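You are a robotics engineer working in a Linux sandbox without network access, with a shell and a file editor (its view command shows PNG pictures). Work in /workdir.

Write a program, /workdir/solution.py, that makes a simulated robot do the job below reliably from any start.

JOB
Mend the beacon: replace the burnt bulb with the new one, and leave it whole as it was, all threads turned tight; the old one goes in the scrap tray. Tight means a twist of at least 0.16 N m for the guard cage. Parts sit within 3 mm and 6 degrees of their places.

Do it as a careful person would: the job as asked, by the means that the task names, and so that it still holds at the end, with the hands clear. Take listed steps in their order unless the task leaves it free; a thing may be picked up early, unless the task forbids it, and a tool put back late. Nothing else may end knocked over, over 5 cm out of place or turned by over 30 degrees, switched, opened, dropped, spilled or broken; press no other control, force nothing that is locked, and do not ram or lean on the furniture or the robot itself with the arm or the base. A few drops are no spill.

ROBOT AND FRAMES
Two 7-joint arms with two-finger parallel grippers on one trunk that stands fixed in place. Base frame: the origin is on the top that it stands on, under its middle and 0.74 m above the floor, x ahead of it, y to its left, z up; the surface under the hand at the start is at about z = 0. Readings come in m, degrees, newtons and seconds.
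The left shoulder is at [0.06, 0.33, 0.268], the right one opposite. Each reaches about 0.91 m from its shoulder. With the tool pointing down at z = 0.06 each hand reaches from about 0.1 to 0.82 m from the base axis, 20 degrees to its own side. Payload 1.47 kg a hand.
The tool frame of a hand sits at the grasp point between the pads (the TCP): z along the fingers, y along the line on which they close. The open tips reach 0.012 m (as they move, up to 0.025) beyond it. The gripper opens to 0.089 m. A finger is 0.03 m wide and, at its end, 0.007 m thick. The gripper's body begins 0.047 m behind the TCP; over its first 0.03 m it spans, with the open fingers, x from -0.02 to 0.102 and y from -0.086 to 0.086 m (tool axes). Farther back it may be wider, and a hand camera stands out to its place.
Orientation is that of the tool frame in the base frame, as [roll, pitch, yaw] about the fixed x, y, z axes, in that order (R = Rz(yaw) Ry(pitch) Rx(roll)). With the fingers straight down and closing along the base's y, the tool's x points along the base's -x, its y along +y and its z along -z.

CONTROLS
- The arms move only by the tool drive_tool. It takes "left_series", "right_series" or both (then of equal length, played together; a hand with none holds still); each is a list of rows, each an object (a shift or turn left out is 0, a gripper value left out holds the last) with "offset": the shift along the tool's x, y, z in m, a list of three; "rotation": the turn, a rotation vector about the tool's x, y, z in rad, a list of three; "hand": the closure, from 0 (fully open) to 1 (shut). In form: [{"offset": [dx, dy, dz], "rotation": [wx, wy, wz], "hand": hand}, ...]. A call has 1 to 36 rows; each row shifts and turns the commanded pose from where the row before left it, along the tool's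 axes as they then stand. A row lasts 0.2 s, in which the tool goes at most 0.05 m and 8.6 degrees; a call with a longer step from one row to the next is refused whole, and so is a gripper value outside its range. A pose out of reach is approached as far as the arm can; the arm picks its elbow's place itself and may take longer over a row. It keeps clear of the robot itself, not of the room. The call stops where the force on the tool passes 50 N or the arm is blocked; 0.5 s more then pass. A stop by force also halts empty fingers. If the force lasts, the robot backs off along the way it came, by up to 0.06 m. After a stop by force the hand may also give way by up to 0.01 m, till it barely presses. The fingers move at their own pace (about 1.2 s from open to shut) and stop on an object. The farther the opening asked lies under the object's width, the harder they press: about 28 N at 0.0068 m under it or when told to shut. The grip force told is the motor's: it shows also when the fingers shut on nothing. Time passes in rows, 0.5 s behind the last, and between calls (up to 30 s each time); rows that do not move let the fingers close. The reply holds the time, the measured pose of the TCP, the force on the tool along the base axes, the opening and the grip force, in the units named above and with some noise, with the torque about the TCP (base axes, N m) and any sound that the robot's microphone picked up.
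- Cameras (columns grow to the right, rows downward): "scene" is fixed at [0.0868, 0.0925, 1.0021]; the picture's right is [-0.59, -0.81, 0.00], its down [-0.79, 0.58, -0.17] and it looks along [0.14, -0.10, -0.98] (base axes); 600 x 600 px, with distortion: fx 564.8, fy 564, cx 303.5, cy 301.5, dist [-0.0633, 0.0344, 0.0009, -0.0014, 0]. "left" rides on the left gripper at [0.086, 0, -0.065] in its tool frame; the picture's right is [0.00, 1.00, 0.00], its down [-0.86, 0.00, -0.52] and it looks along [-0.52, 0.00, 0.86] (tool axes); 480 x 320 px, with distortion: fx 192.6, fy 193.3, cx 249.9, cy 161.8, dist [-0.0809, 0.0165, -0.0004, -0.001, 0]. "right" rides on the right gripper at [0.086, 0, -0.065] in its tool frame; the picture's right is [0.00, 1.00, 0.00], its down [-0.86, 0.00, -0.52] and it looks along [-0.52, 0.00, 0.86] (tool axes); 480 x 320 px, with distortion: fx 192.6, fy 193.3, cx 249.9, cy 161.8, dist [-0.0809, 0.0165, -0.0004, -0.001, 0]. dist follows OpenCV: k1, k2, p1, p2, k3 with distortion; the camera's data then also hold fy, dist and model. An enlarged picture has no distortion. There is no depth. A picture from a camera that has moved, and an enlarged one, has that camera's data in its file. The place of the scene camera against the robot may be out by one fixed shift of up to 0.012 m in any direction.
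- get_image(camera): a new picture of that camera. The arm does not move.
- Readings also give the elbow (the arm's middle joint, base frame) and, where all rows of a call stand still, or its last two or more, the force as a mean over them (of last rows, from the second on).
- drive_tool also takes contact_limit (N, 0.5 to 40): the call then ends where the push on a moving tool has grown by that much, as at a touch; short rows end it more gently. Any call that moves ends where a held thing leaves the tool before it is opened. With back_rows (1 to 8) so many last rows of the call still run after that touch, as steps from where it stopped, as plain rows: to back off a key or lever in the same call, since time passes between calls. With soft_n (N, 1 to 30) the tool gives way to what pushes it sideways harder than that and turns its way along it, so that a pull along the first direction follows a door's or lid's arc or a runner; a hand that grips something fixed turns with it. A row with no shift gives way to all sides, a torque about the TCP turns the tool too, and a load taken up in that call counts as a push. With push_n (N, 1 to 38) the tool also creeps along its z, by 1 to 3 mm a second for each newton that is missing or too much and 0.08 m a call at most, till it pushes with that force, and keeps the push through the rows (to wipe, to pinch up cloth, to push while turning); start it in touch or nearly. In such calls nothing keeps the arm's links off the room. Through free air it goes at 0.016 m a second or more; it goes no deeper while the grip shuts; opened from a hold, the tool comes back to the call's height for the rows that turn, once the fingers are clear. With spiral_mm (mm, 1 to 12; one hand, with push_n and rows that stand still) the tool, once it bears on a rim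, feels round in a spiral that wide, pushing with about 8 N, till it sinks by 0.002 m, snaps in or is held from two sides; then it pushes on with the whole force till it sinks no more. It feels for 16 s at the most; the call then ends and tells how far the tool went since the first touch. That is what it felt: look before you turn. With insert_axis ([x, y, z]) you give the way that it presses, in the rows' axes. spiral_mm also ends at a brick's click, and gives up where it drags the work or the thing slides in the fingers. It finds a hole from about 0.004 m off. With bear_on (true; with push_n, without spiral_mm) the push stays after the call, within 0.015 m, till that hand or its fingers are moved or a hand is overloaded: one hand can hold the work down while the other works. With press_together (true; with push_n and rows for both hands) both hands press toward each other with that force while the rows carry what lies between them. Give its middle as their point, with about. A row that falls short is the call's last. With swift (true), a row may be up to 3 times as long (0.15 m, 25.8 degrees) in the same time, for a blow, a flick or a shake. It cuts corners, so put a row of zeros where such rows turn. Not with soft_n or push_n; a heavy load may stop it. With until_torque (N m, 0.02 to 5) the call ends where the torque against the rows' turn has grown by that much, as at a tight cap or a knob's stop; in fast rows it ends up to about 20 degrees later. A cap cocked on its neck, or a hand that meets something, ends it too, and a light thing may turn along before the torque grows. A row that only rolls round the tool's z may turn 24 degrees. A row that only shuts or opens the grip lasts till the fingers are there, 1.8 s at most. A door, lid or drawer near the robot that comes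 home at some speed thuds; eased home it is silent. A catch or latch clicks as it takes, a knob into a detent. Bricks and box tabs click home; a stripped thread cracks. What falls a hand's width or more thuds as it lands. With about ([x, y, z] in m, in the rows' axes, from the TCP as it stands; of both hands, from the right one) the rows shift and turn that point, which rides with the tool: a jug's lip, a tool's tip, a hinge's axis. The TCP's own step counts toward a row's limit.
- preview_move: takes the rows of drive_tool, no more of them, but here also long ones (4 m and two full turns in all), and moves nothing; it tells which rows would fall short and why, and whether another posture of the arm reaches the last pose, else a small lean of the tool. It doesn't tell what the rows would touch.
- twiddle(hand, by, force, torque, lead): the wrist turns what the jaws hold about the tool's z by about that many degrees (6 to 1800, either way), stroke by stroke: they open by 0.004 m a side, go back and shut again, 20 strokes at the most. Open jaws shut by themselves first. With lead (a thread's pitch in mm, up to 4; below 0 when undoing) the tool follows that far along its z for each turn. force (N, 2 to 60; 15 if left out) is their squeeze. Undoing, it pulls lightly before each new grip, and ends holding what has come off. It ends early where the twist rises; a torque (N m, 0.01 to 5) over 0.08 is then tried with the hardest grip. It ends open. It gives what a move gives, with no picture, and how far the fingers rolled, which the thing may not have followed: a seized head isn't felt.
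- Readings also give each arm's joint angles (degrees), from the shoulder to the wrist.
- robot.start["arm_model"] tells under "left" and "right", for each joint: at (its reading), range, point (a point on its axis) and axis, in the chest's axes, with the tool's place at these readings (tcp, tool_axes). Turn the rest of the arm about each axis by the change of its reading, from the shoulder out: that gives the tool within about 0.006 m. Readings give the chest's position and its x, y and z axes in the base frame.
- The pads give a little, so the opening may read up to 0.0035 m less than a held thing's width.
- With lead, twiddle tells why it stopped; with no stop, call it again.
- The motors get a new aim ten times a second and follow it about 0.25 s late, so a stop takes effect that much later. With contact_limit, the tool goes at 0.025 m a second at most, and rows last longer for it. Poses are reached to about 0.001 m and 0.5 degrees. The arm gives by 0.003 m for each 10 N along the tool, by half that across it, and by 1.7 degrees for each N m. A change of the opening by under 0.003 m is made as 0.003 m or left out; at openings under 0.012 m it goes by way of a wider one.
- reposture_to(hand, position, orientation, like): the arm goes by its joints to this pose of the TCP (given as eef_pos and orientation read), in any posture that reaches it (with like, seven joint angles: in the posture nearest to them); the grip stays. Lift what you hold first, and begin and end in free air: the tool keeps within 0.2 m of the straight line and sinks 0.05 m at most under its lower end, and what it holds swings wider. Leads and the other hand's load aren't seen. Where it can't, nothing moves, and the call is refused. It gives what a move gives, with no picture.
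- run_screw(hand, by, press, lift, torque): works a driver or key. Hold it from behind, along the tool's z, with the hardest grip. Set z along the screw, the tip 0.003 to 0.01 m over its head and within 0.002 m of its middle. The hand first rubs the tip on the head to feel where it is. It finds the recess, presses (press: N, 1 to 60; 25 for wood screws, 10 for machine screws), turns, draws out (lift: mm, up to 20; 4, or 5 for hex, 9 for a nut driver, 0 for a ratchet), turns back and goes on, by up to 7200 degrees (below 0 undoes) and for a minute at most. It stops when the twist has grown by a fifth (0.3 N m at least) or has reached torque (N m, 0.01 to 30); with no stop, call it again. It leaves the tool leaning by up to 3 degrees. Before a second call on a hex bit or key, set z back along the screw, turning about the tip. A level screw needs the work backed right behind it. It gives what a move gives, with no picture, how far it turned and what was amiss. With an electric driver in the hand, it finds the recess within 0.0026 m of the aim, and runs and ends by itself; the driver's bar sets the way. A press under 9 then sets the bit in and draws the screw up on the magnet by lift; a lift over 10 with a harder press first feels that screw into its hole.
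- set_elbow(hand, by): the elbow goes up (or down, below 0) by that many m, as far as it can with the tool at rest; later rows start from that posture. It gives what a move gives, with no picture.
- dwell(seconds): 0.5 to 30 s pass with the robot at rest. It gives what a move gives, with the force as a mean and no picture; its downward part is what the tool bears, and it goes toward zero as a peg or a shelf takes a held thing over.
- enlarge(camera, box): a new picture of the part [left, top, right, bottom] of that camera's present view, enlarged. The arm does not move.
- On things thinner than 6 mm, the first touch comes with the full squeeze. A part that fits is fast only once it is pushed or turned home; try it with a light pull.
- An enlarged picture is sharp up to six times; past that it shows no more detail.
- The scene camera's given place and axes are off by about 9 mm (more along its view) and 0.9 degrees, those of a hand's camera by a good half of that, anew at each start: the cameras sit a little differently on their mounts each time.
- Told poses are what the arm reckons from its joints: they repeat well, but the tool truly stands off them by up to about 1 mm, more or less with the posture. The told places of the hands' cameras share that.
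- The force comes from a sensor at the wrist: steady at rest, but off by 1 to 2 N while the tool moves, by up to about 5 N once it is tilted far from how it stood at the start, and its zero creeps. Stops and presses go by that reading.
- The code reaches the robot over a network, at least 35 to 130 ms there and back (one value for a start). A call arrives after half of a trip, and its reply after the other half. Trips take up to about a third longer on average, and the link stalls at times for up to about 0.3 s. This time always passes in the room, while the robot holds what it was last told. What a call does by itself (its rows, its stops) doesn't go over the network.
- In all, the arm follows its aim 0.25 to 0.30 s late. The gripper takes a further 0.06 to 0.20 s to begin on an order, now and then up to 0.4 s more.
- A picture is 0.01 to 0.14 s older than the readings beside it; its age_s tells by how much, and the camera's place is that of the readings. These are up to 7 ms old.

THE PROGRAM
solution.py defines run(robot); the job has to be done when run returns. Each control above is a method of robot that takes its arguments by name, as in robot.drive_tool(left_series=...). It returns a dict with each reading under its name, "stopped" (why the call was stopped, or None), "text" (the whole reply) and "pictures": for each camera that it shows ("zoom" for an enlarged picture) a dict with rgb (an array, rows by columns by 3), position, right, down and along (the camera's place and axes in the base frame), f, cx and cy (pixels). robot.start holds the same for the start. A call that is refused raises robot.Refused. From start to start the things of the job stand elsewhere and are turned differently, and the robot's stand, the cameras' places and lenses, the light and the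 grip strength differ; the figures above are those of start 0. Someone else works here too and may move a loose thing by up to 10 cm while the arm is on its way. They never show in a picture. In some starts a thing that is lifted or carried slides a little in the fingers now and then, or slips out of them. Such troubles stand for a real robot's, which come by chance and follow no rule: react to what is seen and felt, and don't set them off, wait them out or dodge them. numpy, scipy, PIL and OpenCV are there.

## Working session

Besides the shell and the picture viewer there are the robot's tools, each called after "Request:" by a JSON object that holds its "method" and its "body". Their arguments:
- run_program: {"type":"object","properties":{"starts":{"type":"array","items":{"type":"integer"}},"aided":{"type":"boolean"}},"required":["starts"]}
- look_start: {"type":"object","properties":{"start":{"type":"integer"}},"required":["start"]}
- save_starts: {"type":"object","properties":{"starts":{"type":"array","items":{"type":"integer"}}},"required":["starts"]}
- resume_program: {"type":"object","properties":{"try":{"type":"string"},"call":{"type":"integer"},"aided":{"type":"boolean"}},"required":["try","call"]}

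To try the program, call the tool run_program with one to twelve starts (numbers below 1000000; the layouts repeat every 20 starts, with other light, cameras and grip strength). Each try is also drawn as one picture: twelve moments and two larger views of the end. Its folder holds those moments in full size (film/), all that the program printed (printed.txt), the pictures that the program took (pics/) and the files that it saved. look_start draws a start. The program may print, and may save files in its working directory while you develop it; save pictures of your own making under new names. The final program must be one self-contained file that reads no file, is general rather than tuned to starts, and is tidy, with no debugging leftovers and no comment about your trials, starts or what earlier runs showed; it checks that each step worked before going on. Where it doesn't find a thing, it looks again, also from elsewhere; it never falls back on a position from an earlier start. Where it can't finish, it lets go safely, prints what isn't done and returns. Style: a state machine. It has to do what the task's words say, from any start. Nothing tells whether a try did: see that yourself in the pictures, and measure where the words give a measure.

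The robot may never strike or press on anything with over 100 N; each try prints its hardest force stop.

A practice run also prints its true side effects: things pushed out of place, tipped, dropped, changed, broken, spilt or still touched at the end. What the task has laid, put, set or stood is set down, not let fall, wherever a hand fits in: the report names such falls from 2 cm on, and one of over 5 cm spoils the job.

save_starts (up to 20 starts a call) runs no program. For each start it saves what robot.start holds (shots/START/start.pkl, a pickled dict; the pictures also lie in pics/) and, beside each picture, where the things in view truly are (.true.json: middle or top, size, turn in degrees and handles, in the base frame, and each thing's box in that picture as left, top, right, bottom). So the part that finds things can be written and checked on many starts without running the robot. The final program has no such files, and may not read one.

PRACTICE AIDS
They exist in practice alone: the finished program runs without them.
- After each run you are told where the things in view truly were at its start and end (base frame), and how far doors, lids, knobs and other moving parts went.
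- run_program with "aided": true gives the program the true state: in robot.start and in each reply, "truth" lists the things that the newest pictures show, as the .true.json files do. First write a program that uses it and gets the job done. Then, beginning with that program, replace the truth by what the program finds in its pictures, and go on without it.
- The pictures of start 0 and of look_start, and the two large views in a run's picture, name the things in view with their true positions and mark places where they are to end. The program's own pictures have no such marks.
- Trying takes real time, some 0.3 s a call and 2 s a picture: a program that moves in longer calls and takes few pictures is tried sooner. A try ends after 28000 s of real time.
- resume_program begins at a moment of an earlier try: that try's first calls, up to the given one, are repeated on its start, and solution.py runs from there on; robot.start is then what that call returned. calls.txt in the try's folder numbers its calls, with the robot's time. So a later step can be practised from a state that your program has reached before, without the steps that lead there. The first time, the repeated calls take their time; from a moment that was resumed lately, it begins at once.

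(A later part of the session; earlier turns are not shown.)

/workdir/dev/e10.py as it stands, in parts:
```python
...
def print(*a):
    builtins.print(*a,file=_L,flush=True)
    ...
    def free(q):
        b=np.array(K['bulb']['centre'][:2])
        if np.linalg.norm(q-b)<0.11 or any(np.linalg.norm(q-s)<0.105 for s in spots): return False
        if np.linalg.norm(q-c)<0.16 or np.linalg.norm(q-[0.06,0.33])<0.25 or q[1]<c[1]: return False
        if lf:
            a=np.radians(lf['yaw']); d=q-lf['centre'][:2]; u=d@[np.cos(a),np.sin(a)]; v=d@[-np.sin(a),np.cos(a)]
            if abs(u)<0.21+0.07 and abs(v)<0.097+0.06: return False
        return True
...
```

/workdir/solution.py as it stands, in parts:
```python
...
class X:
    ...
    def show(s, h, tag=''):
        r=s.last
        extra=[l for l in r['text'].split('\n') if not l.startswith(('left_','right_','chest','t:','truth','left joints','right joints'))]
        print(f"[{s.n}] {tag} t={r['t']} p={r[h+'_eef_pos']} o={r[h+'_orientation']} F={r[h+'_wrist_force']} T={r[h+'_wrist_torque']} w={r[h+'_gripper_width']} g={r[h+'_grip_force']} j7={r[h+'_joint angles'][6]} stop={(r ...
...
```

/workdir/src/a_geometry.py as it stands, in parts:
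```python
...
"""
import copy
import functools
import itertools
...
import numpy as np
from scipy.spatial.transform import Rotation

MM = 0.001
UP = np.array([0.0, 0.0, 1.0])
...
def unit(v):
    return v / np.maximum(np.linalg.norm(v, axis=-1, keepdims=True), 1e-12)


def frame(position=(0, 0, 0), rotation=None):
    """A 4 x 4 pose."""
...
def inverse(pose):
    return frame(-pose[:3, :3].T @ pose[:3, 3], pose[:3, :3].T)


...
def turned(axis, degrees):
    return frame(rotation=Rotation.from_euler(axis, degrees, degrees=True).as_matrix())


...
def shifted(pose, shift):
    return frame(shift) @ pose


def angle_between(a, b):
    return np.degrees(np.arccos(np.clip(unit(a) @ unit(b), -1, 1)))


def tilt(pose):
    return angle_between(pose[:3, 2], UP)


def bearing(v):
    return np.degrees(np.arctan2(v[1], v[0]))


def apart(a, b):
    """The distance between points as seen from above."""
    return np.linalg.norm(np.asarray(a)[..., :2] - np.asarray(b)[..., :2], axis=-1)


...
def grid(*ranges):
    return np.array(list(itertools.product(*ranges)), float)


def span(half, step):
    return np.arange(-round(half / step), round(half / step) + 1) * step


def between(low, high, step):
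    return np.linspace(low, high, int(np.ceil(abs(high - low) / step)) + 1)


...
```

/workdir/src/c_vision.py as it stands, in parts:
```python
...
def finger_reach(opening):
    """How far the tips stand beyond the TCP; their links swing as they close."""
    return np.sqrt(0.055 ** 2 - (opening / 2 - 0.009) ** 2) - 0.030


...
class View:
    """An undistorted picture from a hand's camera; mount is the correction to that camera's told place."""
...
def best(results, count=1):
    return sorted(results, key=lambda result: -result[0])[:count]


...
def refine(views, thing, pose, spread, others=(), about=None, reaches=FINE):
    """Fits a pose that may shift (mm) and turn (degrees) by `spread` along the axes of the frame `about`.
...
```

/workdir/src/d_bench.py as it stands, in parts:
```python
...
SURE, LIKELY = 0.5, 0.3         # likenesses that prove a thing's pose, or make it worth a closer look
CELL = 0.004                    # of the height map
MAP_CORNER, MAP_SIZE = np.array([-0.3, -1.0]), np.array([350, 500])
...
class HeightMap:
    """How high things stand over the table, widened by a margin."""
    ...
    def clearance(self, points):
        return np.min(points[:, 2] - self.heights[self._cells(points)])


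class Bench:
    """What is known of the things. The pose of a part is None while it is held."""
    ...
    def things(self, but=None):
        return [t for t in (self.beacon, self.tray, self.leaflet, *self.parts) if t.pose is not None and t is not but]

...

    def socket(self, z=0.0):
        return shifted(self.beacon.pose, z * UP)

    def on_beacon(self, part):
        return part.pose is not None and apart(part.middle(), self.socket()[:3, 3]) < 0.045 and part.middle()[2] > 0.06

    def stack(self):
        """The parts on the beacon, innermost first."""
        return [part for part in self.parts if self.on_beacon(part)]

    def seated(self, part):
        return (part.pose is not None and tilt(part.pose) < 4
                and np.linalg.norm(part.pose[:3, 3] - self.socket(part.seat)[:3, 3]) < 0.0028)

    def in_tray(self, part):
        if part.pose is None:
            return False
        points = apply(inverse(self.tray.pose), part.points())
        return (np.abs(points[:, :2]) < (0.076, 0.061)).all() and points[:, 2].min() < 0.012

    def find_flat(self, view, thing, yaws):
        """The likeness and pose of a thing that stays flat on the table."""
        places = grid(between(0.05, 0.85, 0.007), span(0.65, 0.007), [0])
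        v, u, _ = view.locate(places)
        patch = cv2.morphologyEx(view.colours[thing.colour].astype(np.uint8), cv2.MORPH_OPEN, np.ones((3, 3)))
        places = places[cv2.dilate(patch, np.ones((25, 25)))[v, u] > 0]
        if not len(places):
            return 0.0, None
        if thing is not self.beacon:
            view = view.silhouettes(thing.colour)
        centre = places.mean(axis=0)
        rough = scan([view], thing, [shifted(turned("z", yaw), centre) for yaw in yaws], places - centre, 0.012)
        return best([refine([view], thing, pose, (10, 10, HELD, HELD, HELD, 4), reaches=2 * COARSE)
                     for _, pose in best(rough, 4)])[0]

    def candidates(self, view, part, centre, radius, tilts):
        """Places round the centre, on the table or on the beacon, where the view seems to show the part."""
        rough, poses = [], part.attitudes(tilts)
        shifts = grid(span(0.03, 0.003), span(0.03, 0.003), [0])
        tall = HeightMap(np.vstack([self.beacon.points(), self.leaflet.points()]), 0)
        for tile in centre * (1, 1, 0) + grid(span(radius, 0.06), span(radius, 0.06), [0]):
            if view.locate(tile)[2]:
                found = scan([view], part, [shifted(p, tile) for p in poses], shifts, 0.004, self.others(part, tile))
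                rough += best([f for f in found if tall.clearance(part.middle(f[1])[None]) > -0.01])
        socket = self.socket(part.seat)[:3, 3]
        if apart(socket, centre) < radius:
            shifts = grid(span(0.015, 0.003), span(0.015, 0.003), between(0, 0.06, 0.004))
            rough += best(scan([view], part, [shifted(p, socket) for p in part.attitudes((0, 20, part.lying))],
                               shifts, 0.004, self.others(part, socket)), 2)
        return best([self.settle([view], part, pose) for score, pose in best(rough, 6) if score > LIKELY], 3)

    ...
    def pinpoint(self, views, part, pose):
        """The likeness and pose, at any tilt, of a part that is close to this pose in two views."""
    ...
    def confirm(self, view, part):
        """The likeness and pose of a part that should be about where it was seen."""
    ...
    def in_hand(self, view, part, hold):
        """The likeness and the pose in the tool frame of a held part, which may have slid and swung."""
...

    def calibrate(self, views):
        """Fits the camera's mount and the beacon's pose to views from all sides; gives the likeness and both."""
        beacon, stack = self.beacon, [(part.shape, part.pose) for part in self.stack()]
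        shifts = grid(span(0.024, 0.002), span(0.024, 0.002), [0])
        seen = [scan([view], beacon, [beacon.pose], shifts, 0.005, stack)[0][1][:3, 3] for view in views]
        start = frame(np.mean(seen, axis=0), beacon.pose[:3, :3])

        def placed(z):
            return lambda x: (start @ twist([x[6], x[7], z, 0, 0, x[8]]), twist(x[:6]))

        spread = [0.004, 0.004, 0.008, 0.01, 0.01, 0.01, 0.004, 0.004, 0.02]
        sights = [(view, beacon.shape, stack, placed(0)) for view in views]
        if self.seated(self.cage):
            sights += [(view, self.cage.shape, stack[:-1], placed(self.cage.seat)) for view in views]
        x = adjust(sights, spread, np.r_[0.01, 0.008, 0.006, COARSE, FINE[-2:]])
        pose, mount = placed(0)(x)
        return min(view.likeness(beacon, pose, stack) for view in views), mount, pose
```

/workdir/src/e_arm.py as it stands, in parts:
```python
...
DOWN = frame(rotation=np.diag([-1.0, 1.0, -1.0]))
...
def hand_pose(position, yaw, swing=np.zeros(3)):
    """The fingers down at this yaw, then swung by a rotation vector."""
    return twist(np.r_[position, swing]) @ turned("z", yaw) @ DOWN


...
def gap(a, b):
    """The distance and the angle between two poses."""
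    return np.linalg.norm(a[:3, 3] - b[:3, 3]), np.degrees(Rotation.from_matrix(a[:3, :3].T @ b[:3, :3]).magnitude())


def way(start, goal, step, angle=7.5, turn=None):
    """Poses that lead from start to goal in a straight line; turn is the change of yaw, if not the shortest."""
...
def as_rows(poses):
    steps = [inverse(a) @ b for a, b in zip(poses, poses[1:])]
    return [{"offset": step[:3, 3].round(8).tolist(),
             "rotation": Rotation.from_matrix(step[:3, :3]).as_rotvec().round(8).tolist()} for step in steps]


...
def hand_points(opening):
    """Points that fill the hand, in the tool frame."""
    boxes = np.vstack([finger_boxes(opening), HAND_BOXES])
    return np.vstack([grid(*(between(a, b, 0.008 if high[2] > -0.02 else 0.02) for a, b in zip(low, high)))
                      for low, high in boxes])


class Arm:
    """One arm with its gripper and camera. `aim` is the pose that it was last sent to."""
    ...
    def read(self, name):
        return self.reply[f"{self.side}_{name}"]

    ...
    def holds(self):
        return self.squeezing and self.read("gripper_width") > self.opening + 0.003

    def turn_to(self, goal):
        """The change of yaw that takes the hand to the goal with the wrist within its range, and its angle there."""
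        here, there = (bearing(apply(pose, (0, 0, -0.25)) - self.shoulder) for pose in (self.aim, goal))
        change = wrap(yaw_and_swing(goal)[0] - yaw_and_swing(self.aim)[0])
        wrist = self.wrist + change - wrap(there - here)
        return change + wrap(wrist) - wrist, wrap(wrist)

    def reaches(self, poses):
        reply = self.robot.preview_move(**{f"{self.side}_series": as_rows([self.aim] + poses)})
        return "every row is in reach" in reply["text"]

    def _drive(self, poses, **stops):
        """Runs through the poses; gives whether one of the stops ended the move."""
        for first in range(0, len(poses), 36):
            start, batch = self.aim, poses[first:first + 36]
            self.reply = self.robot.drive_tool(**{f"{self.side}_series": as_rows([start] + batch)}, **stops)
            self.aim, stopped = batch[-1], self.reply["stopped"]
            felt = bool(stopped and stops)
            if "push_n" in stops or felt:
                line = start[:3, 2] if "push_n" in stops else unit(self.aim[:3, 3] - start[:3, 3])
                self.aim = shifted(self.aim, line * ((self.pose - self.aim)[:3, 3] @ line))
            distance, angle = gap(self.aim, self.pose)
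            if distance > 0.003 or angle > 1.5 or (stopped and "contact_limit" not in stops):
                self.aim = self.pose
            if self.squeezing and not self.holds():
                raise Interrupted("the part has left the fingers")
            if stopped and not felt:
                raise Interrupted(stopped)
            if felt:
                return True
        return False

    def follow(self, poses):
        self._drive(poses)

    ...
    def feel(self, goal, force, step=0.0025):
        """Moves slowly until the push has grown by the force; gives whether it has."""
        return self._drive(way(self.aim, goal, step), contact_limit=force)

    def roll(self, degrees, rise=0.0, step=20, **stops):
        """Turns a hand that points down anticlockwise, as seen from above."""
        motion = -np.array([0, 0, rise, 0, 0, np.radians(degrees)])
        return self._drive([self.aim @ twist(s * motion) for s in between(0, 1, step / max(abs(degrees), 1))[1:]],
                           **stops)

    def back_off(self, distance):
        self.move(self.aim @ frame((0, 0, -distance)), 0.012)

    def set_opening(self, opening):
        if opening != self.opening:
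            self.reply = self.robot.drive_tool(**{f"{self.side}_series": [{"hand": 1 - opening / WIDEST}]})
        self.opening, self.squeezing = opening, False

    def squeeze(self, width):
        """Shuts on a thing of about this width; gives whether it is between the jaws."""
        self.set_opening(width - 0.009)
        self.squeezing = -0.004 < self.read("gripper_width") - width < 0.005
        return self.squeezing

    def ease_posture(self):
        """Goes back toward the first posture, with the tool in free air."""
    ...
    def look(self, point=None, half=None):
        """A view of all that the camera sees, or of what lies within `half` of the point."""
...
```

```bash
cd /workdir && python3 - <<'EOF'
import re
p='src/a_geometry.py'; s=open(p).read()
s=s.replace('''def angle_between(a, b):''','''def at_height(pose, z):
    return shifted(pose, (z - pose[2, 3]) * UP)


def angle_between(a, b):''')
s=s.replace('''def bearing(v):''','''def plumb(pose):
    """The pose with its tilt taken out."""
    return frame(pose[:3, 3]) @ turned("z", bearing(pose[:3, 0]))


def bearing(v):''')
open(p,'w').write(s)

p='src/d_bench.py'; s=open(p).read()
s=s.replace('''    def socket(self, z=0.0):
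        return shifted(self.beacon.pose, z * UP)
''','''    def socket(self, z=0.0):
        return shifted(self.beacon.pose, z * UP)

    def place_beacon(self, pose):
        """Corrects the beacon's pose, and with it those of the parts on it."""
        for part in self.stack():
            part.pose = pose @ inverse(self.beacon.pose) @ part.pose
        self.beacon.pose = pose
''')
s=s.replace('''    def seated(self, part):''','''    def top(self):
        return max(thing.points()[:, 2].max() for thing in [self.beacon] + self.stack())

    def on_thread(self):
        """Whether the cage rests on its thread or is screwed on."""
        cage = self.cage
        return (self.on_beacon(cage) and apart(cage.pose[:3, 3], self.socket()[:3, 3]) < 0.004
                and cage.pose[2, 3] < cage.seat + THREAD + 0.003)

    def seated(self, part):''')
s=s.replace('''    def find_flat(self''','''    def note(self, part, pose):
        """Records where a part was seen, without the slight errors of height and tilt that pictures leave."""
        if tilt(pose) < 5:
            pose = plumb(pose if pose[2, 3] > 0.003 else at_height(pose, 0))
        part.pose = pose
        if part is self.cage and self.on_thread():
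            part.pose = frame(self.socket(pose[2, 3])[:3, 3], plumb(pose)[:3, :3])

    def find_flat(self''')
s=s.replace('''        tall = HeightMap(np.vstack([self.beacon.points(), self.leaflet.points()]), 0)
''','''        tall = HeightMap(np.vstack([t.points() for t in (self.beacon, self.leaflet) if t.pose is not None]), 0)
''')
s=s.replace('''CELL = 0.004 ''','''PITCH, THREAD = 0.002, 0.006    # of the cage's thread: its rise per turn and in all
CELL = 0.004 ''')
s=s.replace('''    def calibrate(self, views):''','''    def sight_beacon(self, view, load):
        """Corrects the beacon's place by a view past the load, a (shape, pose) pair."""
        others = [load] + [(part.shape, part.pose) for part in self.stack()]
        likeness, pose = refine([view], self.beacon, self.beacon.pose, (1, 1, HELD, HELD, HELD, HELD), others)
        if likeness > SURE:
            self.place_beacon(plumb(at_height(pose, 0)))

    def calibrate(self, views):''')
open(p,'w').write(s)

p='src/e_arm.py'; s=open(p).read()
s=s.replace('''self.read("gripper_width") > self.opening + 0.003''','''self.read("gripper_width") > self.opening + 0.002''')
s=s.replace('''            if self.squeezing and not self.holds():
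                raise''','''            if self.squeezing and (not self.holds() or "left the tool" in str(stopped)):
                self.squeezing = False
                raise''')
s=s.replace('''    def reaches(self, poses):
        reply = self.robot.preview_move(**{f"{self.side}_series": as_rows([self.aim] + poses)})
        return "every row is in reach" in reply["text"]
''','''    def reaches(self, poses):
        rows = as_rows([self.aim] + poses[::-1 - len(poses) // 30][::-1])
        return "every row is in reach" in self.robot.preview_move(**{f"{self.side}_series": rows})["text"]
''')
open(p,'w').write(s)
EOF
cat > src/f_plan.py <<'EOF'
# ---------------------------------------------------------------- where the hand may go

GAP = 0.022             # how much wider than a part the jaws open
STANDOFF = 0.075        # from where the hand looks at a part before it takes it
LOWEST_FLIGHT = 0.11    # above anything loose, wherever it may have been moved
MAX_LEAN = 62

Option = collections.namedtuple("Option", "cost hover pose")


def stops(costs_and_poses):
    return [Option(cost, pose, pose) for cost, pose in costs_and_poses]


def vantages(arm, spot, height):
    """Poses from which the camera looks down on the spot, or on a place near it."""
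    options, out = [], (spot - arm.shoulder) * (1, 1, 0)
    for pull in (0, 0.06, 0.12, 0.2):
        eye = spot * (1, 1, 0) + unit(out) * np.clip(0.42 - np.linalg.norm(out), -pull, pull) + height * UP
        for yaw in range(-150, 181, 30):
            pose = turned("z", yaw) @ DOWN @ turned("y", 20)
            options.append((abs(yaw) / 2 + 1000 * pull, shifted(pose, eye - (pose @ arm.camera)[:3, 3])))
    return stops(options)


def grasps(part, to_stand):
    """Ways to take a part. One that is not upright is best taken so that the hand can stand it up."""
    if tilt(part.pose) < 35:
        spins, swings, lifts = range(90, 450, 60 if part.sides else 20), [0], [0]
    else:
        spins, swings = bearing(part.pose[2]) + np.array([0, 180]), range(-90, 91, 15)
        lifts = between(0, 0.012, 0.003)
    options = []
    for spin, swing, lift in grid(spins, swings, lifts):
        height = part.floor + 0.012 * np.cos(np.radians(swing)) + 0.015 * abs(np.sin(np.radians(swing)))
        pinch = part.pose @ turned("z", spin) @ frame(height * UP) @ DOWN @ turned("y", swing)
        pose = shifted(pinch @ frame((0, 0, 0.012 - finger_reach(part.width))), lift * UP)
        lean, hand = 180 - tilt(pose), apply(inverse(part.pose) @ pose, hand_points(part.width))
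        awkward = to_stand and (abs(swing) > MAX_LEAN or hand[:, 2].min() < 0.006)
        if lean < MAX_LEAN:
            cost = lean + abs(swing) * to_stand + 8000 * lift + 500 * awkward
            options.append(Option(cost, pose @ frame((0, 0, -STANDOFF)), pose))
    return options


def parking_spots(arm, bench, near):
    """Free places on the table as (cost, point), the best first."""
    spots = grid(between(0.18, 0.62, 0.02), span(0.62, 0.02), [0])
    spots = spots[(np.abs(apart(spots, arm.shoulder) - 0.45) < 0.17) & (apart(spots, arm.shoulder * (1, -1, 1)) > 0.28)]
    room = cKDTree(np.vstack([thing.points()[:, :2] for thing in bench.things()])).query(spots[:, :2])[0]
    costs = 1000 * (apart(spots, near) + 2.5 * np.maximum(0, 0.11 - room))
    return [(costs[k], spots[k]) for k in np.argsort(costs) if room[k] > 0.06][:12]


def placings(arm, part, hold, spots, hover, home_yaw=None):
    """Ways to set a held part down on one of the (cost, point) spots, with its foot first brought to `hover`.

    It is stood up if the hold allows, else laid with its head to the arm. With home_yaw it goes back as it was.
    """
    swing, options = np.degrees(np.arctan2(hold[0, 2], -hold[2, 2])), []
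    for lying in (False, True):
        lean = swing - np.copysign(part.lying, swing) if lying else swing
        hand = DOWN @ turned("y", lean if abs(lean) > 2 else 0)
        yaw = 0 if home_yaw is None else home_yaw - bearing((hand @ hold)[:3, 0])
        for spin in range(-180, 180, 30 if home_yaw is None else 60) if abs(lean) < MAX_LEAN else []:
            pose = turned("z", yaw + spin) @ hand
            base = np.r_[part.middle(pose @ hold)[:2], part.points(pose @ hold)[:, 2].min()]
            base = base if lying else (pose @ hold)[:3, 3]
            for cost, spot in spots:
                if lying:
                    cost += 400 + 2 * angle_between((pose @ hold)[:3, 2], (arm.shoulder - spot) * (1, 1, 0))
                elif home_yaw is not None and not part.sides:
                    cost += abs(spin)
                down = shifted(pose, spot - base)
                options.append(Option(cost, shifted(down, (hover - spot[2]) * UP), down))
    return options


class Pilot:
    """Takes the working hand, with the points of its load, from place to place."""

    def __init__(self, arm, bench):
        self.arm, self.bench = arm, bench
        self.load, self.blocked = np.zeros((0, 3)), []

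    def route(self, goal):
        """Poses that lead up, over all things, and down to the goal."""
        arm, heights = self.arm, self.bench.heights(0.016)
        body, turn = np.vstack([hand_points(arm.opening), self.load]), arm.turn_to(goal)[0]
        level, step = max(arm.aim[2, 3], goal[2, 3]), 0.02 if len(self.load) else 0.035
        across = way(at_height(arm.aim, level), at_height(goal, level), step, turn=turn)
        level += max(0, *(max(0.03 - heights.clearance(points), LOWEST_FLIGHT - points[:, 2].min())
                          for points in (apply(pose, body) for pose in across)))
        across = [at_height(pose, level) for pose in across]
        return way(arm.aim, at_height(arm.aim, level), step) + across + way(across[-1], goal, step)

    def choose(self, options, part=None):
        """The cheapest option that leaves the hand room, open and shut on the part, and is in reach; or None."""
        arm, ranked = self.arm, []
        close, wide = (self.bench.heights(margin, but=part) for margin in (0.004, 0.016))
        openings = [arm.opening] if part is None else [part.width, part.width + GAP]
        hand = np.vstack([hand_points(opening) for opening in openings])
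        for option in options:
            (turn, wrist), points = arm.turn_to(option.hover), apply(option.pose, hand)
            out = apply(option.hover, (0, 0, -0.25)) - arm.shoulder
            strain = max(0, np.linalg.norm(out) - 0.64, 0.22 - np.hypot(*out[:2]))
            tried = sum(np.less(gap(option.pose, pose), (0.015, 25)).all() for pose in self.blocked)
            if abs(wrist) < 160 and close.clearance(points) > 0.002:
                cost = (option.cost + abs(turn) / 3 + 3 * max(0, abs(wrist) - 135) + 3000 * strain
                        + 70 * (wide.clearance(points) < 0.002) + 100 * tried)
                ranked.append((-cost, option))
        return next((option for _, option in best(ranked, 12)
                     if arm.reaches(self.route(option.hover) + way(option.hover, option.pose, 0.05))), None)

    def go(self, options, part=None):
        """Travels to the hover of the best option; gives that option, or None if there is none."""
        option = self.choose(options, part)
        if option:
            self.arm.follow(self.route(option.hover))
        return option

    def stand_over(self, spot, height=0.42):
        return self.go(vantages(self.arm, np.asarray(spot), height))

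    def park(self):
        """Leaves the bench to the other arm."""
        place = (0.28, np.copysign(0.56, self.arm.shoulder[1]), 0.36)
        return self.go(stops((0, hand_pose(place, yaw)) for yaw in range(0, 360, 30)))
EOF
cat > src/g_job.py <<'EOF'
# ---------------------------------------------------------------- the job

TIGHT, TIGHTEN_TO = 0.19, 0.26      # N m: the least twist that is accepted for the cage, and that aimed at
STROKE = 140                        # the wrist turns this far to either side
MAX_MOVES, MAX_UPSETS = 45, 12
LOOKOUTS = np.array([(0.3, 0.08, 0), (0.42, 0.3, 0), (0.3, -0.15, 0), (0.45, 0.05, 0), (0.3, 0.5, 0), (0.3, -0.4, 0)])


class Goal(enum.Enum):
    TABLE, TRAY, SOCKET, TIGHTEN = range(4)


class Job:
    """The state machine: each state is a method that returns the next state, or None at the end."""

    def __init__(self, robot):
        self.bench = Bench()
        self.pilot, self.idle = (Pilot(Arm(robot, side), self.bench) for side in ("left", "right"))
        self.part, self.goal = None, None       # the move in hand
        self.hold, self.place = None, None      # the part's pose in the fingers, and where it is to be set down
        self.doubted = {}                       # parts that have to be looked for, with the poses to try first
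        self.twist = None                       # reached on the cage since it was last set on its thread
        self.moves = self.upsets = self.handovers = 0
        self.reviewed, self.trouble = False, None

    @property
    def arm(self):
        return self.pilot.arm

    def run(self):
        state = self.survey
        while state:
            try:
                state = state()
            except Interrupted as reason:
                state = self.upset(reason)

    # ---- getting to know the bench

    def survey(self):
        """Finds the beacon, from one lookout after another."""
        bench = self.bench
        self.idle.park()
        for spot in LOOKOUTS:
            if self.pilot.stand_over(spot):
                likeness, pose = bench.find_flat(self.arm.look(), bench.beacon, range(-180, 0, 6))
                if likeness > LIKELY:
                    bench.beacon.pose = pose
                    for part in (bench.burnt, bench.collar, bench.dome, bench.cage):
                        part.pose = bench.socket(part.seat)
                    if self.calibrate():
                        return self.take_stock
        return self.give_up("the beacon was not found")

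    def calibrate(self):
        """Measures the camera's mount and the beacon's pose from four sides; gives whether the views agree."""
        arm, centre, views = self.arm, self.bench.socket(0.04)[:3, 3], []
        for k, wrist in enumerate(np.copysign(1, arm.wrist) * np.array([135, 45, -45, -135])):
            pose = hand_pose(centre + (0.16, 0.21)[k % 2] * UP, 0)
            pose = pose @ turned("z", arm.turn_to(pose)[1] - wrist) @ frame((0, (0.03, -0.03)[k // 2], 0))
            if self.pilot.go(stops([(0, pose)])):
                views.append(arm.look(centre, 0.11))
        likeness, mount, pose = self.bench.calibrate(views) if len(views) > 2 else (0, None, None)
        if likeness > SURE:
            arm.mount, arm.beacon = mount, pose
            self.bench.place_beacon(pose)
        return likeness > SURE

    def take_stock(self):
        """Finds the tray, the new bulb and the leaflet before anything is taken apart."""
        bench = self.bench
        self.locate_flat(bench.leaflet, range(-135, -44, 4), (0, -0.12, 0))
        if not self.locate_flat(bench.tray, range(0, 180, 6)):
            return self.give_up("the scrap tray was not found")
        self.doubted[bench.bulb] = None
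        return self.decide

    def locate_flat(self, thing, yaws, side=(0, 0, 0)):
        """Looks for a thing until two views agree, the later from above the point `side` of its frame."""
        lookouts, pose = list(LOOKOUTS), thing.pose
        for _ in range(len(lookouts) + 3):
            if pose is None and not lookouts:
                break
            if self.pilot.stand_over(lookouts.pop(0) if pose is None else apply(pose, side)):
                likeness, found = self.bench.find_flat(self.arm.look(), thing, yaws)
                agreed = likeness > SURE and pose is not None and apart(found[:3, 3], pose[:3, 3]) < 0.015
                pose = found if likeness > LIKELY else None
                if agreed:
                    thing.pose = pose
                    return True
        return False

    def search(self):
        """Looks for the part where it is expected, then round there, then all over the bench."""
        bench, part = self.bench, self.part
        expected, part.pose = self.doubted[part], None
        centre = bench.socket()[:3, 3] if expected is None else part.middle(expected)
        spots = [(centre, 0.15)] * (expected is not None)
        spots += [(spot, None) for spot in sorted(LOOKOUTS, key=lambda spot: apart(spot, centre))]
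        for spot, half in spots:
            if not self.pilot.stand_over(spot):
                continue
            view = self.arm.look(spot, half) if half else self.arm.look()
            for tilts in ([0], [part.lying]):
                found = [pose for _, pose in bench.candidates(view, part, spot, half or 0.3, tilts)]
                if any(self.verify(part, pose) for pose in found):
                    del self.doubted[part]
                    if part is bench.burnt:
                        self.locate_flat(bench.tray, range(0, 180, 6))
                    return self.decide
        return self.give_up(f"the {part.name} was not found")

    def verify(self, part, pose):
        """Looks closely whether the part is at this pose: from two sides, unless it plainly stands on the table."""
        bench, part.pose = self.bench, pose
        likeness, pose = bench.confirm(self.arm.look(part.middle(), 0.07), part)
        if likeness > LIKELY and not (likeness > SURE + 0.12 and tilt(pose) < 5 and pose[2, 3] < 0.006):
            middle = part.middle(pose)
            views = [self.arm.look(middle, 0.07) for y in (-0.08, 0.08)
                     if self.pilot.stand_over(middle + (0, y, 0), middle[2] + 0.25)]
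            likeness, pose = bench.pinpoint(views, part, pose) if len(views) == 2 else (0, None)
        part.pose = None
        if likeness > SURE:
            bench.note(part, pose)
        return likeness > SURE

    # ---- choosing the next move

    def decide(self):
        bench = self.bench
        if self.trouble:
            return self.retire
        if self.doubted:
            self.part = next(iter(self.doubted))
            return self.search
        move = self.next_move()
        if move is None and not self.reviewed:
            self.reviewed = True
            return self.doubt(bench.burnt)
        if move is None:
            return self.retire
        self.moves += 1
        self.part, self.goal = move
        return self.approach if self.moves <= MAX_MOVES else self.give_up(f"the {self.part.name} could not be placed")

    def next_move(self):
        """The part to take next and its goal, or None when the job is done."""
        bench = self.bench
        wanted, stack = [bench.bulb, bench.collar, bench.dome, bench.cage], bench.stack()
        if stack != wanted[:len(stack)]:
            return stack[-1], Goal.TRAY if stack[-1] is bench.burnt else Goal.TABLE
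        if stack == wanted and bench.on_thread() and (self.twist is None or bench.seated(bench.cage)):
            if self.twist is None or self.twist < TIGHT:
                return bench.cage, Goal.TIGHTEN
        elif stack and not bench.seated(stack[-1]):
            return stack[-1], Goal.SOCKET
        if not bench.in_tray(bench.burnt):
            return bench.burnt, Goal.TRAY
        return None if stack == wanted else (wanted[len(stack)], Goal.SOCKET)

    def doubt(self, part, pose=None):
        """Has the part looked for before the next move."""
        self.doubted[part] = part.pose if pose is None else pose
        return self.decide

    def change_arm(self):
        """Hands the work to the other arm."""
        self.handovers += 1
        if self.handovers > 6 or not self.pilot.park():
            return self.give_up(f"neither hand can reach the {self.part.name}")
        self.arm.ease_posture()
        self.pilot, self.idle = self.idle, self.pilot
        if self.arm.beacon is not None:
            self.bench.place_beacon(self.arm.beacon)
        elif not (self.pilot.stand_over(self.bench.socket()[:3, 3]) and self.arm.look() and self.calibrate()):
            return self.change_arm
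        return self.decide

    # ---- taking a part

    def approach(self):
        """Goes over the part and looks, until the hand stands right for where the part now is."""
        arm, bench, part = self.arm, self.bench, self.part
        arm.set_opening(part.width + GAP)
        for looks in range(5):
            grasp = self.pilot.choose(grasps(part, self.goal is not Goal.TRAY), part)
            if grasp is None:
                return self.change_arm
            if looks and np.less(gap(arm.aim, grasp.hover), (0.008, 12)).all():
                arm.move(grasp.hover)
                self.place = grasp.pose
                return self.descend
            arm.follow(self.pilot.route(grasp.hover))
            likeness, pose = bench.confirm(arm.look(part.middle(), 0.065), part)
            if likeness < SURE:
                break
            bench.note(part, pose)
        return self.doubt(part)

    def descend(self):
        """Brings the open jaws round the part, and shuts them if it is still there."""
        arm, bench, part = self.arm, self.bench, self.part
        if arm.feel(self.place, 5, 0.005):
            self.pilot.blocked.append(self.place)
            return self.withdraw
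        if self.goal is Goal.TIGHTEN:
            return self.tighten
        if not bench.on_beacon(part):
            likeness, pose = bench.confirm(arm.look(part.middle(), 0.06), part)
            if likeness < SURE or apart(part.middle(pose), part.middle()) > 0.004:
                return self.withdraw
        self.hold = inverse(arm.pose) @ part.pose
        self.hold[1, 3] -= apply(inverse(self.hold), (0, 0, 0.012)) @ self.hold[1, :3] * -1 + self.hold[1, 3] * 0
        if part is bench.cage and bench.on_thread():
            return self.unscrew
        return self.lift if arm.squeeze(part.width) else self.withdraw

    def withdraw(self):
        """Leaves the part where it is, to look for it anew."""
        self.arm.set_opening(self.part.width + GAP)
        self.arm.back_off(STANDOFF)
        return self.doubt(self.part)

    def regrip(self, wrist):
        """Takes a new grip on the cage with the wrist at this angle; gives whether it holds."""
        self.arm.set_opening(self.part.width + GAP)
        self.arm.roll(wrist - self.arm.wrist)
        return self.arm.squeeze(self.part.width)

    def unscrew(self):
        """Undoes the cage stroke by stroke until a light pull finds it free."""
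        arm, rise = self.arm, self.part.pose[2, 3] - self.part.seat
        for _ in range(7):
            if not self.regrip(-STROKE):
                break
            arm.roll(2 * STROKE, PITCH * STROKE / 180, 12)
            rise += PITCH * STROKE / 180
            if rise > THREAD:
                start = arm.aim
                if not arm.feel(shifted(start, 0.006 * UP), 5, 0.001):
                    return self.lift
                arm.move(start)
        return self.withdraw

    def lift(self):
        """Draws the part out and up, and looks how it sits in the fingers."""
        arm, bench, part = self.arm, self.bench, self.part
        was, inside, start = part.pose, bench.on_beacon(part), arm.aim
        part.pose = None
        rise = bench.top() + 0.015 - part.points(arm.pose @ self.hold)[:, 2].min() if inside else 0
        if arm.feel(shifted(start, max(rise, 0.03) * UP), 12, 0.005):
            arm.feel(start, 15)
            part.pose = was
            return self.withdraw
        if part is bench.cage:
            self.twist = None
        self.see_hold()
        return self.carry

    def see_hold(self, half=0.06):
        """Measures the part's pose in the fingers; gives the view if the part was made out in it."""
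        view = self.arm.look(self.part.middle(self.arm.pose @ self.hold) - 0.01 * UP, half)
        likeness, hold = self.bench.in_hand(view, self.part, self.hold)
        self.hold = hold if likeness > LIKELY else self.hold
        self.pilot.load = self.part.points(self.hold)
        return view if likeness > LIKELY else None

    # ---- setting it down

    def carry(self):
        """Carries the part over its goal. One that sits askew in the fingers is first stood on the table."""
        arm, bench, part = self.arm, self.bench, self.part
        if self.goal is Goal.SOCKET and tilt(self.hold) < 174:
            self.goal = Goal.TABLE
        if self.goal is Goal.SOCKET:
            options = placings(arm, part, self.hold, [(0, bench.socket(part.seat)[:3, 3])],
                               max(bench.top() + 0.03, LOWEST_FLIGHT), bearing(bench.beacon.pose[:3, 0]))
        elif self.goal is Goal.TRAY:
            options = placings(arm, part, self.hold, [(0, apply(bench.tray.pose, 0.004 * UP))], LOWEST_FLIGHT)
        else:
            near = (arm.aim[:3, 3] + bench.socket()[:3, 3]) / 2
            options = placings(arm, part, self.hold, parking_spots(arm, bench, near), LOWEST_FLIGHT)
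        option = self.pilot.go(options, part)
        if option:
            self.place = option.pose @ self.hold
            return self.aim_off
        if self.goal is Goal.TABLE:
            return self.give_up(f"there is no place to set the {part.name} down")
        self.goal = Goal.TABLE
        return self.carry

    def aim_off(self):
        """Looks at the held part and at its goal once more, as either may have moved on the way."""
        arm, bench, part = self.arm, self.bench, self.part
        view = self.see_hold(0.075)
        if angle_between((arm.aim @ self.hold)[:3, 2], self.place[:3, 2]) > 4:
            return self.retry_carry
        if self.goal is Goal.SOCKET and view:
            bench.sight_beacon(view, (part.shape, arm.pose @ self.hold))
            self.place[:3, 3] = bench.socket(part.seat + THREAD * (part is bench.cage))[:3, 3]
        elif self.goal is Goal.SOCKET:
            self.goal = Goal.TABLE
            return self.carry
        elif self.goal is Goal.TRAY:
            likeness, pose = bench.find_flat(arm.look(), bench.tray, range(0, 180, 6))
            if likeness < LIKELY or apart(pose[:3, 3], bench.tray.pose[:3, 3]) > 0.015:
                self.locate_flat(bench.tray, range(0, 180, 6))
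                return self.retry_carry
        return self.lower

    def retry_carry(self):
        self.moves += 1
        return self.carry if self.moves <= MAX_MOVES else self.give_up(f"the {self.part.name} could not be placed")

    def lower(self):
        """Lowers the part until it is felt to rest at its place; over the socket it feels round for the way in."""
        arm, part = self.arm, self.part
        slack = 0.003 if part is self.bench.cage and self.goal is Goal.SOCKET else 0.006

        def lacking():
            return self.place[:3, 3] - (arm.pose @ self.hold)[:3, 3]

        for k in range(13 if self.goal is Goal.SOCKET else 2):
            aside = (0.6 + 0.45 * np.ceil(k / 3)) * MM * np.array([np.cos(2.2 * k), np.sin(2.2 * k), 0]) * (k > 0)
            target = shifted(arm.aim, self.place[:3, 3] - (arm.aim @ self.hold)[:3, 3] + aside)
            arm.move(at_height(target, arm.aim[2, 3]))
            touched = arm.feel(shifted(target, -0.008 * UP), 3)
            if touched and -lacking()[2] > slack:
                self.see_hold()
            if touched and -lacking()[2] < slack:
                return self.release
            arm.move(shifted(arm.aim, 0.004 * UP))
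        return self.back_out

    def back_out(self):
        """The part does not go down: it is taken elsewhere, and what is in its way is looked at."""
        bench, arm = self.bench, self.arm
        self.pilot.blocked.append(self.place @ inverse(self.hold))
        arm.feel(shifted(arm.aim, max(0.03, bench.top() + 0.015 - (arm.pose @ self.hold)[2, 3]) * UP), 12, 0.005)
        if self.goal is Goal.SOCKET and bench.stack():
            self.doubt(bench.stack()[-1])
        self.goal = Goal.TABLE
        return self.retry_carry

    def release(self):
        """Lets go, backs off, and looks whether the part stayed where it was set."""
        arm, bench, part = self.arm, self.bench, self.part
        bench.note(part, arm.pose @ self.hold)
        self.pilot.load = np.zeros((0, 3))
        arm.set_opening(part.width + GAP)
        arm.back_off(STANDOFF)
        return self.check

    def check(self):
        likeness, pose = self.bench.confirm(self.arm.look(self.part.middle(), 0.065), self.part)
        if likeness < SURE:
            return self.doubt(self.part)
        self.bench.note(self.part, pose)
        return self.decide

    def tighten(self):
        """Runs the cage down stroke by stroke, then turns it on in small steps until the twist is enough."""
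        arm, self.twist = self.arm, 0.0
        for _ in range(7):
            if not self.regrip(STROKE):
                break
            zero = arm.twist
            if arm.roll(-2 * STROKE, step=12, push_n=4, until_torque=0.15):
                for _ in range(10):
                    arm.roll(-3)
                    self.twist = max(self.twist, arm.twist - zero)
                    if self.twist > TIGHTEN_TO:
                        break
            if self.twist > TIGHT:
                break
        self.part.pose = shifted(self.part.pose, (arm.aim - self.place)[2, 3] * UP)
        arm.set_opening(self.part.width + GAP)
        arm.back_off(STANDOFF)
        return self.check

    # ---- when things go wrong, and the end

    def upset(self, reason):
        """Gives the state that follows an interrupted move."""
        self.upsets += 1
        if self.upsets > MAX_UPSETS + 3:
            return self.report
        return self.recover if self.upsets != MAX_UPSETS else self.give_up(str(reason))

    def recover(self):
        """Gets the hand up and free; a part that is no longer held has to be found again."""
        arm, part = self.arm, self.part
        if arm.holds() and part.pose is None:
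            arm.move(shifted(arm.aim, 0.03 * UP), 0.01)
            self.goal = Goal.TABLE
            self.see_hold()
            return self.carry
        if part is not None and part not in self.doubted:
            self.doubt(part, arm.pose @ self.hold if part.pose is None else None)
            self.pilot.load = np.zeros((0, 3))
            arm.set_opening(part.width + GAP)
        arm.move(shifted(arm.aim, 0.05 * UP), 0.01)
        return self.decide if self.bench.tray.pose is not None else self.survey

    def give_up(self, reason):
        """Gives the state that leads to a safe stop: a held part is first carried to the table, if that can be."""
        first, self.trouble, self.goal = not self.trouble, self.trouble or reason, Goal.TABLE
        if not self.arm.holds():
            return self.retire
        return self.carry if first else self.set_down_here

    def set_down_here(self):
        self.arm.feel(at_height(self.arm.aim, 0.02), 3)
        return self.release

    def retire(self):
        self.pilot.park()
        return self.report

    def report(self):
        bench = self.bench
        if not self.trouble:
            print(f"The beacon is mended; the cage was turned to {self.twist:.2f} N m.")
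            return None
        known = bench.beacon.pose is not None
        left = [] if known and bench.tray.pose is not None and bench.in_tray(bench.burnt) else ["scrap the burnt bulb"]
        left += [f"fit the {part.name}" for part in bench.parts[1:] if not (bench.seated(bench.bulb) and bench.seated(part))]
        left += ["tighten the cage"] * ((self.twist or 0) < TIGHT)
        print(f"Stopped, as {self.trouble}. Not done: {', '.join(left) or 'the last check'}.")
        return None


def run(robot):
    Job(robot).run()
EOF
python3 - <<'EOF'
p='/workdir/src/g_job.py'; s=open(p).read()
s=s.replace('''        self.hold[1, 3] -= apply(inverse(self.hold), (0, 0, 0.012)) @ self.hold[1, :3] * -1 + self.hold[1, 3] * 0
''','''        self.hold[1, 3] -= part.middle(self.hold)[1]
''')
open(p,'w').write(s)
p='/workdir/src/a_geometry.py'; s=open(p).read()
s=s.replace('import copy\n','import collections\nimport copy\nimport enum\n').replace('from scipy.spatial.transform','from scipy.spatial import cKDTree\nfrom scipy.spatial.transform')
open(p,'w').write(s)
EOF
cat > dev/harness.py <<'EOF'


# ======================= dev harness (not part of the final program)
import pickle, time, traceback
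_LOG = open('log.txt', 'w'); _SHOTS = []; _S = {'truth': {}, 'n': 0, 't': 0}
_NAMES = {'guard cage': 'guard cage', 'dome': 'beacon dome', 'holding collar': 'holding collar', 'burnt bulb': 'burnt bulb', 'new bulb': 'bulb', 'scrap tray': 'scrap tray', 'leaflet': 'leaflet'}
def _log(*a): print(f"[{_S['n']:3d} {_S['t']:6.1f}]", *a, file=_LOG, flush=True)
def _v(x): return '(' + ' '.join(f'{1000*a:.1f}' for a in x) + ')'
def _p(thing, pose):
    if pose is None: return 'None'
    m = thing.middle(pose) if isinstance(thing, Part) else pose[:3, 3]
    s = f'{_v(m)} tilt {tilt(pose):.1f} yaw {bearing(pose[:3,0]):.0f}'
    t = _S['truth'].get(_NAMES.get(thing.name))
    if t: s += f" ERR {_v((m - t['centre'])[:3 if isinstance(thing, Part) else 2])} true tilt {t.get('tilt')} yaw {t.get('yaw')}"
    return s
class _Robot:
    def __init__(s, r): s._r = r; s.start = r.start; s.Refused = r.Refused
    def __getattr__(s, name):
        def call(**kw):
            r = getattr(s._r, name)(**kw); _S['n'] += 1; _S['t'] = r.get('t', _S['t'])
            if r.get('pictures') and name == 'enlarge':
                _S['truth'] = {t['name']: t for t in r.get('truth', []) if 'centre' in t}
            if name == 'preview_move':
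                if 'every row is in reach' not in r['text']: _log('   preview:', r['text'][:160].replace('\n', ' '))
            elif name != 'enlarge':
                h = 'left' if 'left_series' in kw or kw.get('hand') == 'left' else 'right'
                extra = [l[:110] for l in r['text'].split('\n') if not l.startswith(('left_', 'right_', 'chest', 't:', 'truth', 'left joints', 'right joints')) and l and l[:30] not in str(r['stopped'])]
                opts = {k: v for k, v in kw.items() if 'series' not in k}
                if r['stopped'] or extra or opts or _VERBOSE:
                    _log(f"   {h[0]} {len(kw.get(h+'_series', []))} {opts} p={_v(r[h+'_eef_pos'])} F={r[h+'_wrist_force']} Tz={r[h+'_wrist_torque'][2]} w={r[h+'_gripper_width']} j7={r[h+'_joint angles'][6]} {str(r['stopped'] or '')[:50]} {extra or ''}")
            return r
        return call
_VERBOSE = False
def _wrap(cls, name, show):
    f = getattr(cls, name)
    def g(self, *a, **k):
        t0 = time.process_time(); r = f(self, *a, **k)
        _log(f'  {name} #{len(_SHOTS)-1} {time.process_time()-t0:.1f}s', show(self, r, *a, **k)); return r
    setattr(cls, name, g)
_wrap(Bench, 'find_flat', lambda s, r, v, t, y: f'{t.name} {r[0]:.2f} {_p(t, r[1])}')
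_wrap(Bench, 'confirm', lambda s, r, v, p: f'{p.name} {r[0]:.2f} {_p(p, r[1])}')
_wrap(Bench, 'pinpoint', lambda s, r, v, p, q: f'{p.name} {r[0]:.2f} {_p(p, r[1])}')
_wrap(Bench, 'in_hand', lambda s, r, v, p, h: f'{p.name} {r[0]:.2f} hold {_v(r[1][:3,3])} swing {180-tilt(r[1]):.1f} | {_p(p, v.tool @ r[1])}')
_wrap(Bench, 'candidates', lambda s, r, v, p, *a: f'{p.name} {a[2]} ' + ' | '.join(f'{q:.2f} {_p(p, P)}' for q, P in r))
_wrap(Bench, 'calibrate', lambda s, r, v: f'{len(v)} views {r[0]:.2f} mount {_v(r[1][:3,3])} {np.degrees(Rotation.from_matrix(r[1][:3,:3]).as_rotvec()).round(2)} beacon {_p(s.beacon, r[2])}')
_wrap(Bench, 'sight_beacon', lambda s, r, *a: _p(s.beacon, s.beacon.pose))
_view_init = View.__init__
def _keep(self, picture, mount, tool, opening, grey=None):
    _view_init(self, picture, mount, tool, opening, grey)
    job = _S.get('job')
    _SHOTS.append(dict(picture=dict(picture), mount=mount, tool=tool, opening=opening, grey=self.grey, truth=_S['truth'], state=_S.get('state'),
                       poses={t.name: t.pose.copy() for t in job.bench.things()}, part=job.part and job.part.name, hold=None if job.hold is None else job.hold.copy()))
View.__init__ = _keep
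def _trace(name):
    f = getattr(Job, name)
    def g(self, *a):
        _S['state'] = name
        _log(name.upper(), self.part.name if self.part else '', self.goal.name if self.goal else '', self.arm.side, *a); return f(self, *a)
    setattr(Job, name, g)
for _n, _f in list(vars(Job).items()):
    if callable(_f) and _n not in ('__init__', 'run', 'next_move', 'see_hold', 'regrip', 'doubt', 'verify', 'locate_flat', 'decide'): _trace(_n)
def run(robot):
    job = _S['job'] = Job(_Robot(robot))
    try: job.run()
    except Exception: _log(traceback.format_exc()); raise
    finally:
        _log('END moves', job.moves, 'upsets', job.upsets, 'handovers', job.handovers, 'twist', job.twist, 'trouble', job.trouble, 'cpu', round(time.process_time()))
        pickle.dump(_SHOTS, open('shots.pkl', 'wb'))
EOF
cat > dev/build.sh <<'EOF'
#!/bin/bash
# build.sh [extra dev files]: joins src/*.py into solution.py
cd /workdir; python3 - "$@" <<'PY'
import glob,sys
s='\n\n\n'.join(open(f).read().strip('\n') for f in sorted(glob.glob('src/*.py')))+'\n'
for f in sys.argv[1:]: s+=open('dev/'+f).read()
open('solution.py','w').write(s); compile(s,'solution.py','exec'); print(len(s.split('\n')),'lines')
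PY
EOF
chmod +x dev/build.sh; dev/build.sh harness.py; python3 -c "import solution"; df -h /workdir | tail -1
```

```text
1574 lines
/dev/vda        252G  1.8G   80G   3% /
```

Request:
{"method": "run_program", "body": {"starts": [0,1], "aided": true}}

```text
start 0: the program ran to its end; ended at 82 s after 52 calls; force stops 0; side effects: none; picture: runs/016_start0/film.png
truly, at the start (base frame, m): bulb middle [0.176, 0.198, 0.029], turned 89.0 degrees; beacon dome middle [0.29, 0.05, 0.095], turned -90.0 degrees; guard cage middle [0.29, 0.05, 0.106], turned -90.0 degrees; scrap tray top [0.3, -0.18, 0.004], turned -90.0 degrees; scrap tray middle [0.3, -0.18, 0.015], turned -90.0 degrees; leaflet middle [0.611, 0.071, 0.133], turned -78.0 degrees
truly, at the end (base frame, m): bulb middle [0.176, 0.198, 0.029], turned 89.0 degrees; beacon dome middle [0.29, 0.05, 0.095], turned -90.0 degrees; guard cage middle [0.29, 0.05, 0.106], turned -90.0 degrees; scrap tray top [0.3, -0.18, 0.004], turned -90.0 degrees
Stopped, as the scrap tray was not found. Not done: scrap the burnt bulb, fit the new bulb, fit the holding collar, fit the dome, fit the guard cage, tighten the cage.

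start 1: the program ran to its end; ended at 105 s after 70 calls; force stops 0; side effects: none; picture: runs/016_start1/film.png
truly, at the start (base frame, m): bulb middle [0.281, 0.296, 0.029], turned -77.0 degrees; beacon dome middle [0.29, 0.05, 0.095], turned -90.0 degrees; guard cage middle [0.29, 0.05, 0.106], turned -90.0 degrees; scrap tray top [0.3, -0.18, 0.004], turned -90.0 degrees; leaflet middle [0.56, -0.029, 0.133], turned -79.0 degrees; scrap tray middle [0.3, -0.18, 0.015], turned -90.0 degrees
truly, at the end (base frame, m): bulb middle [0.281, 0.296, 0.029], turned -77.0 degrees; beacon dome middle [0.29, 0.05, 0.095], turned -90.0 degrees; guard cage middle [0.29, 0.05, 0.106], turned -90.0 degrees; scrap tray top [0.3, -0.18, 0.004], turned -90.0 degrees
Stopped, as the scrap tray was not found. Not done: scrap the burnt bulb, fit the new bulb, fit the holding collar, fit the dome, fit the guard cage, tighten the cage.
```

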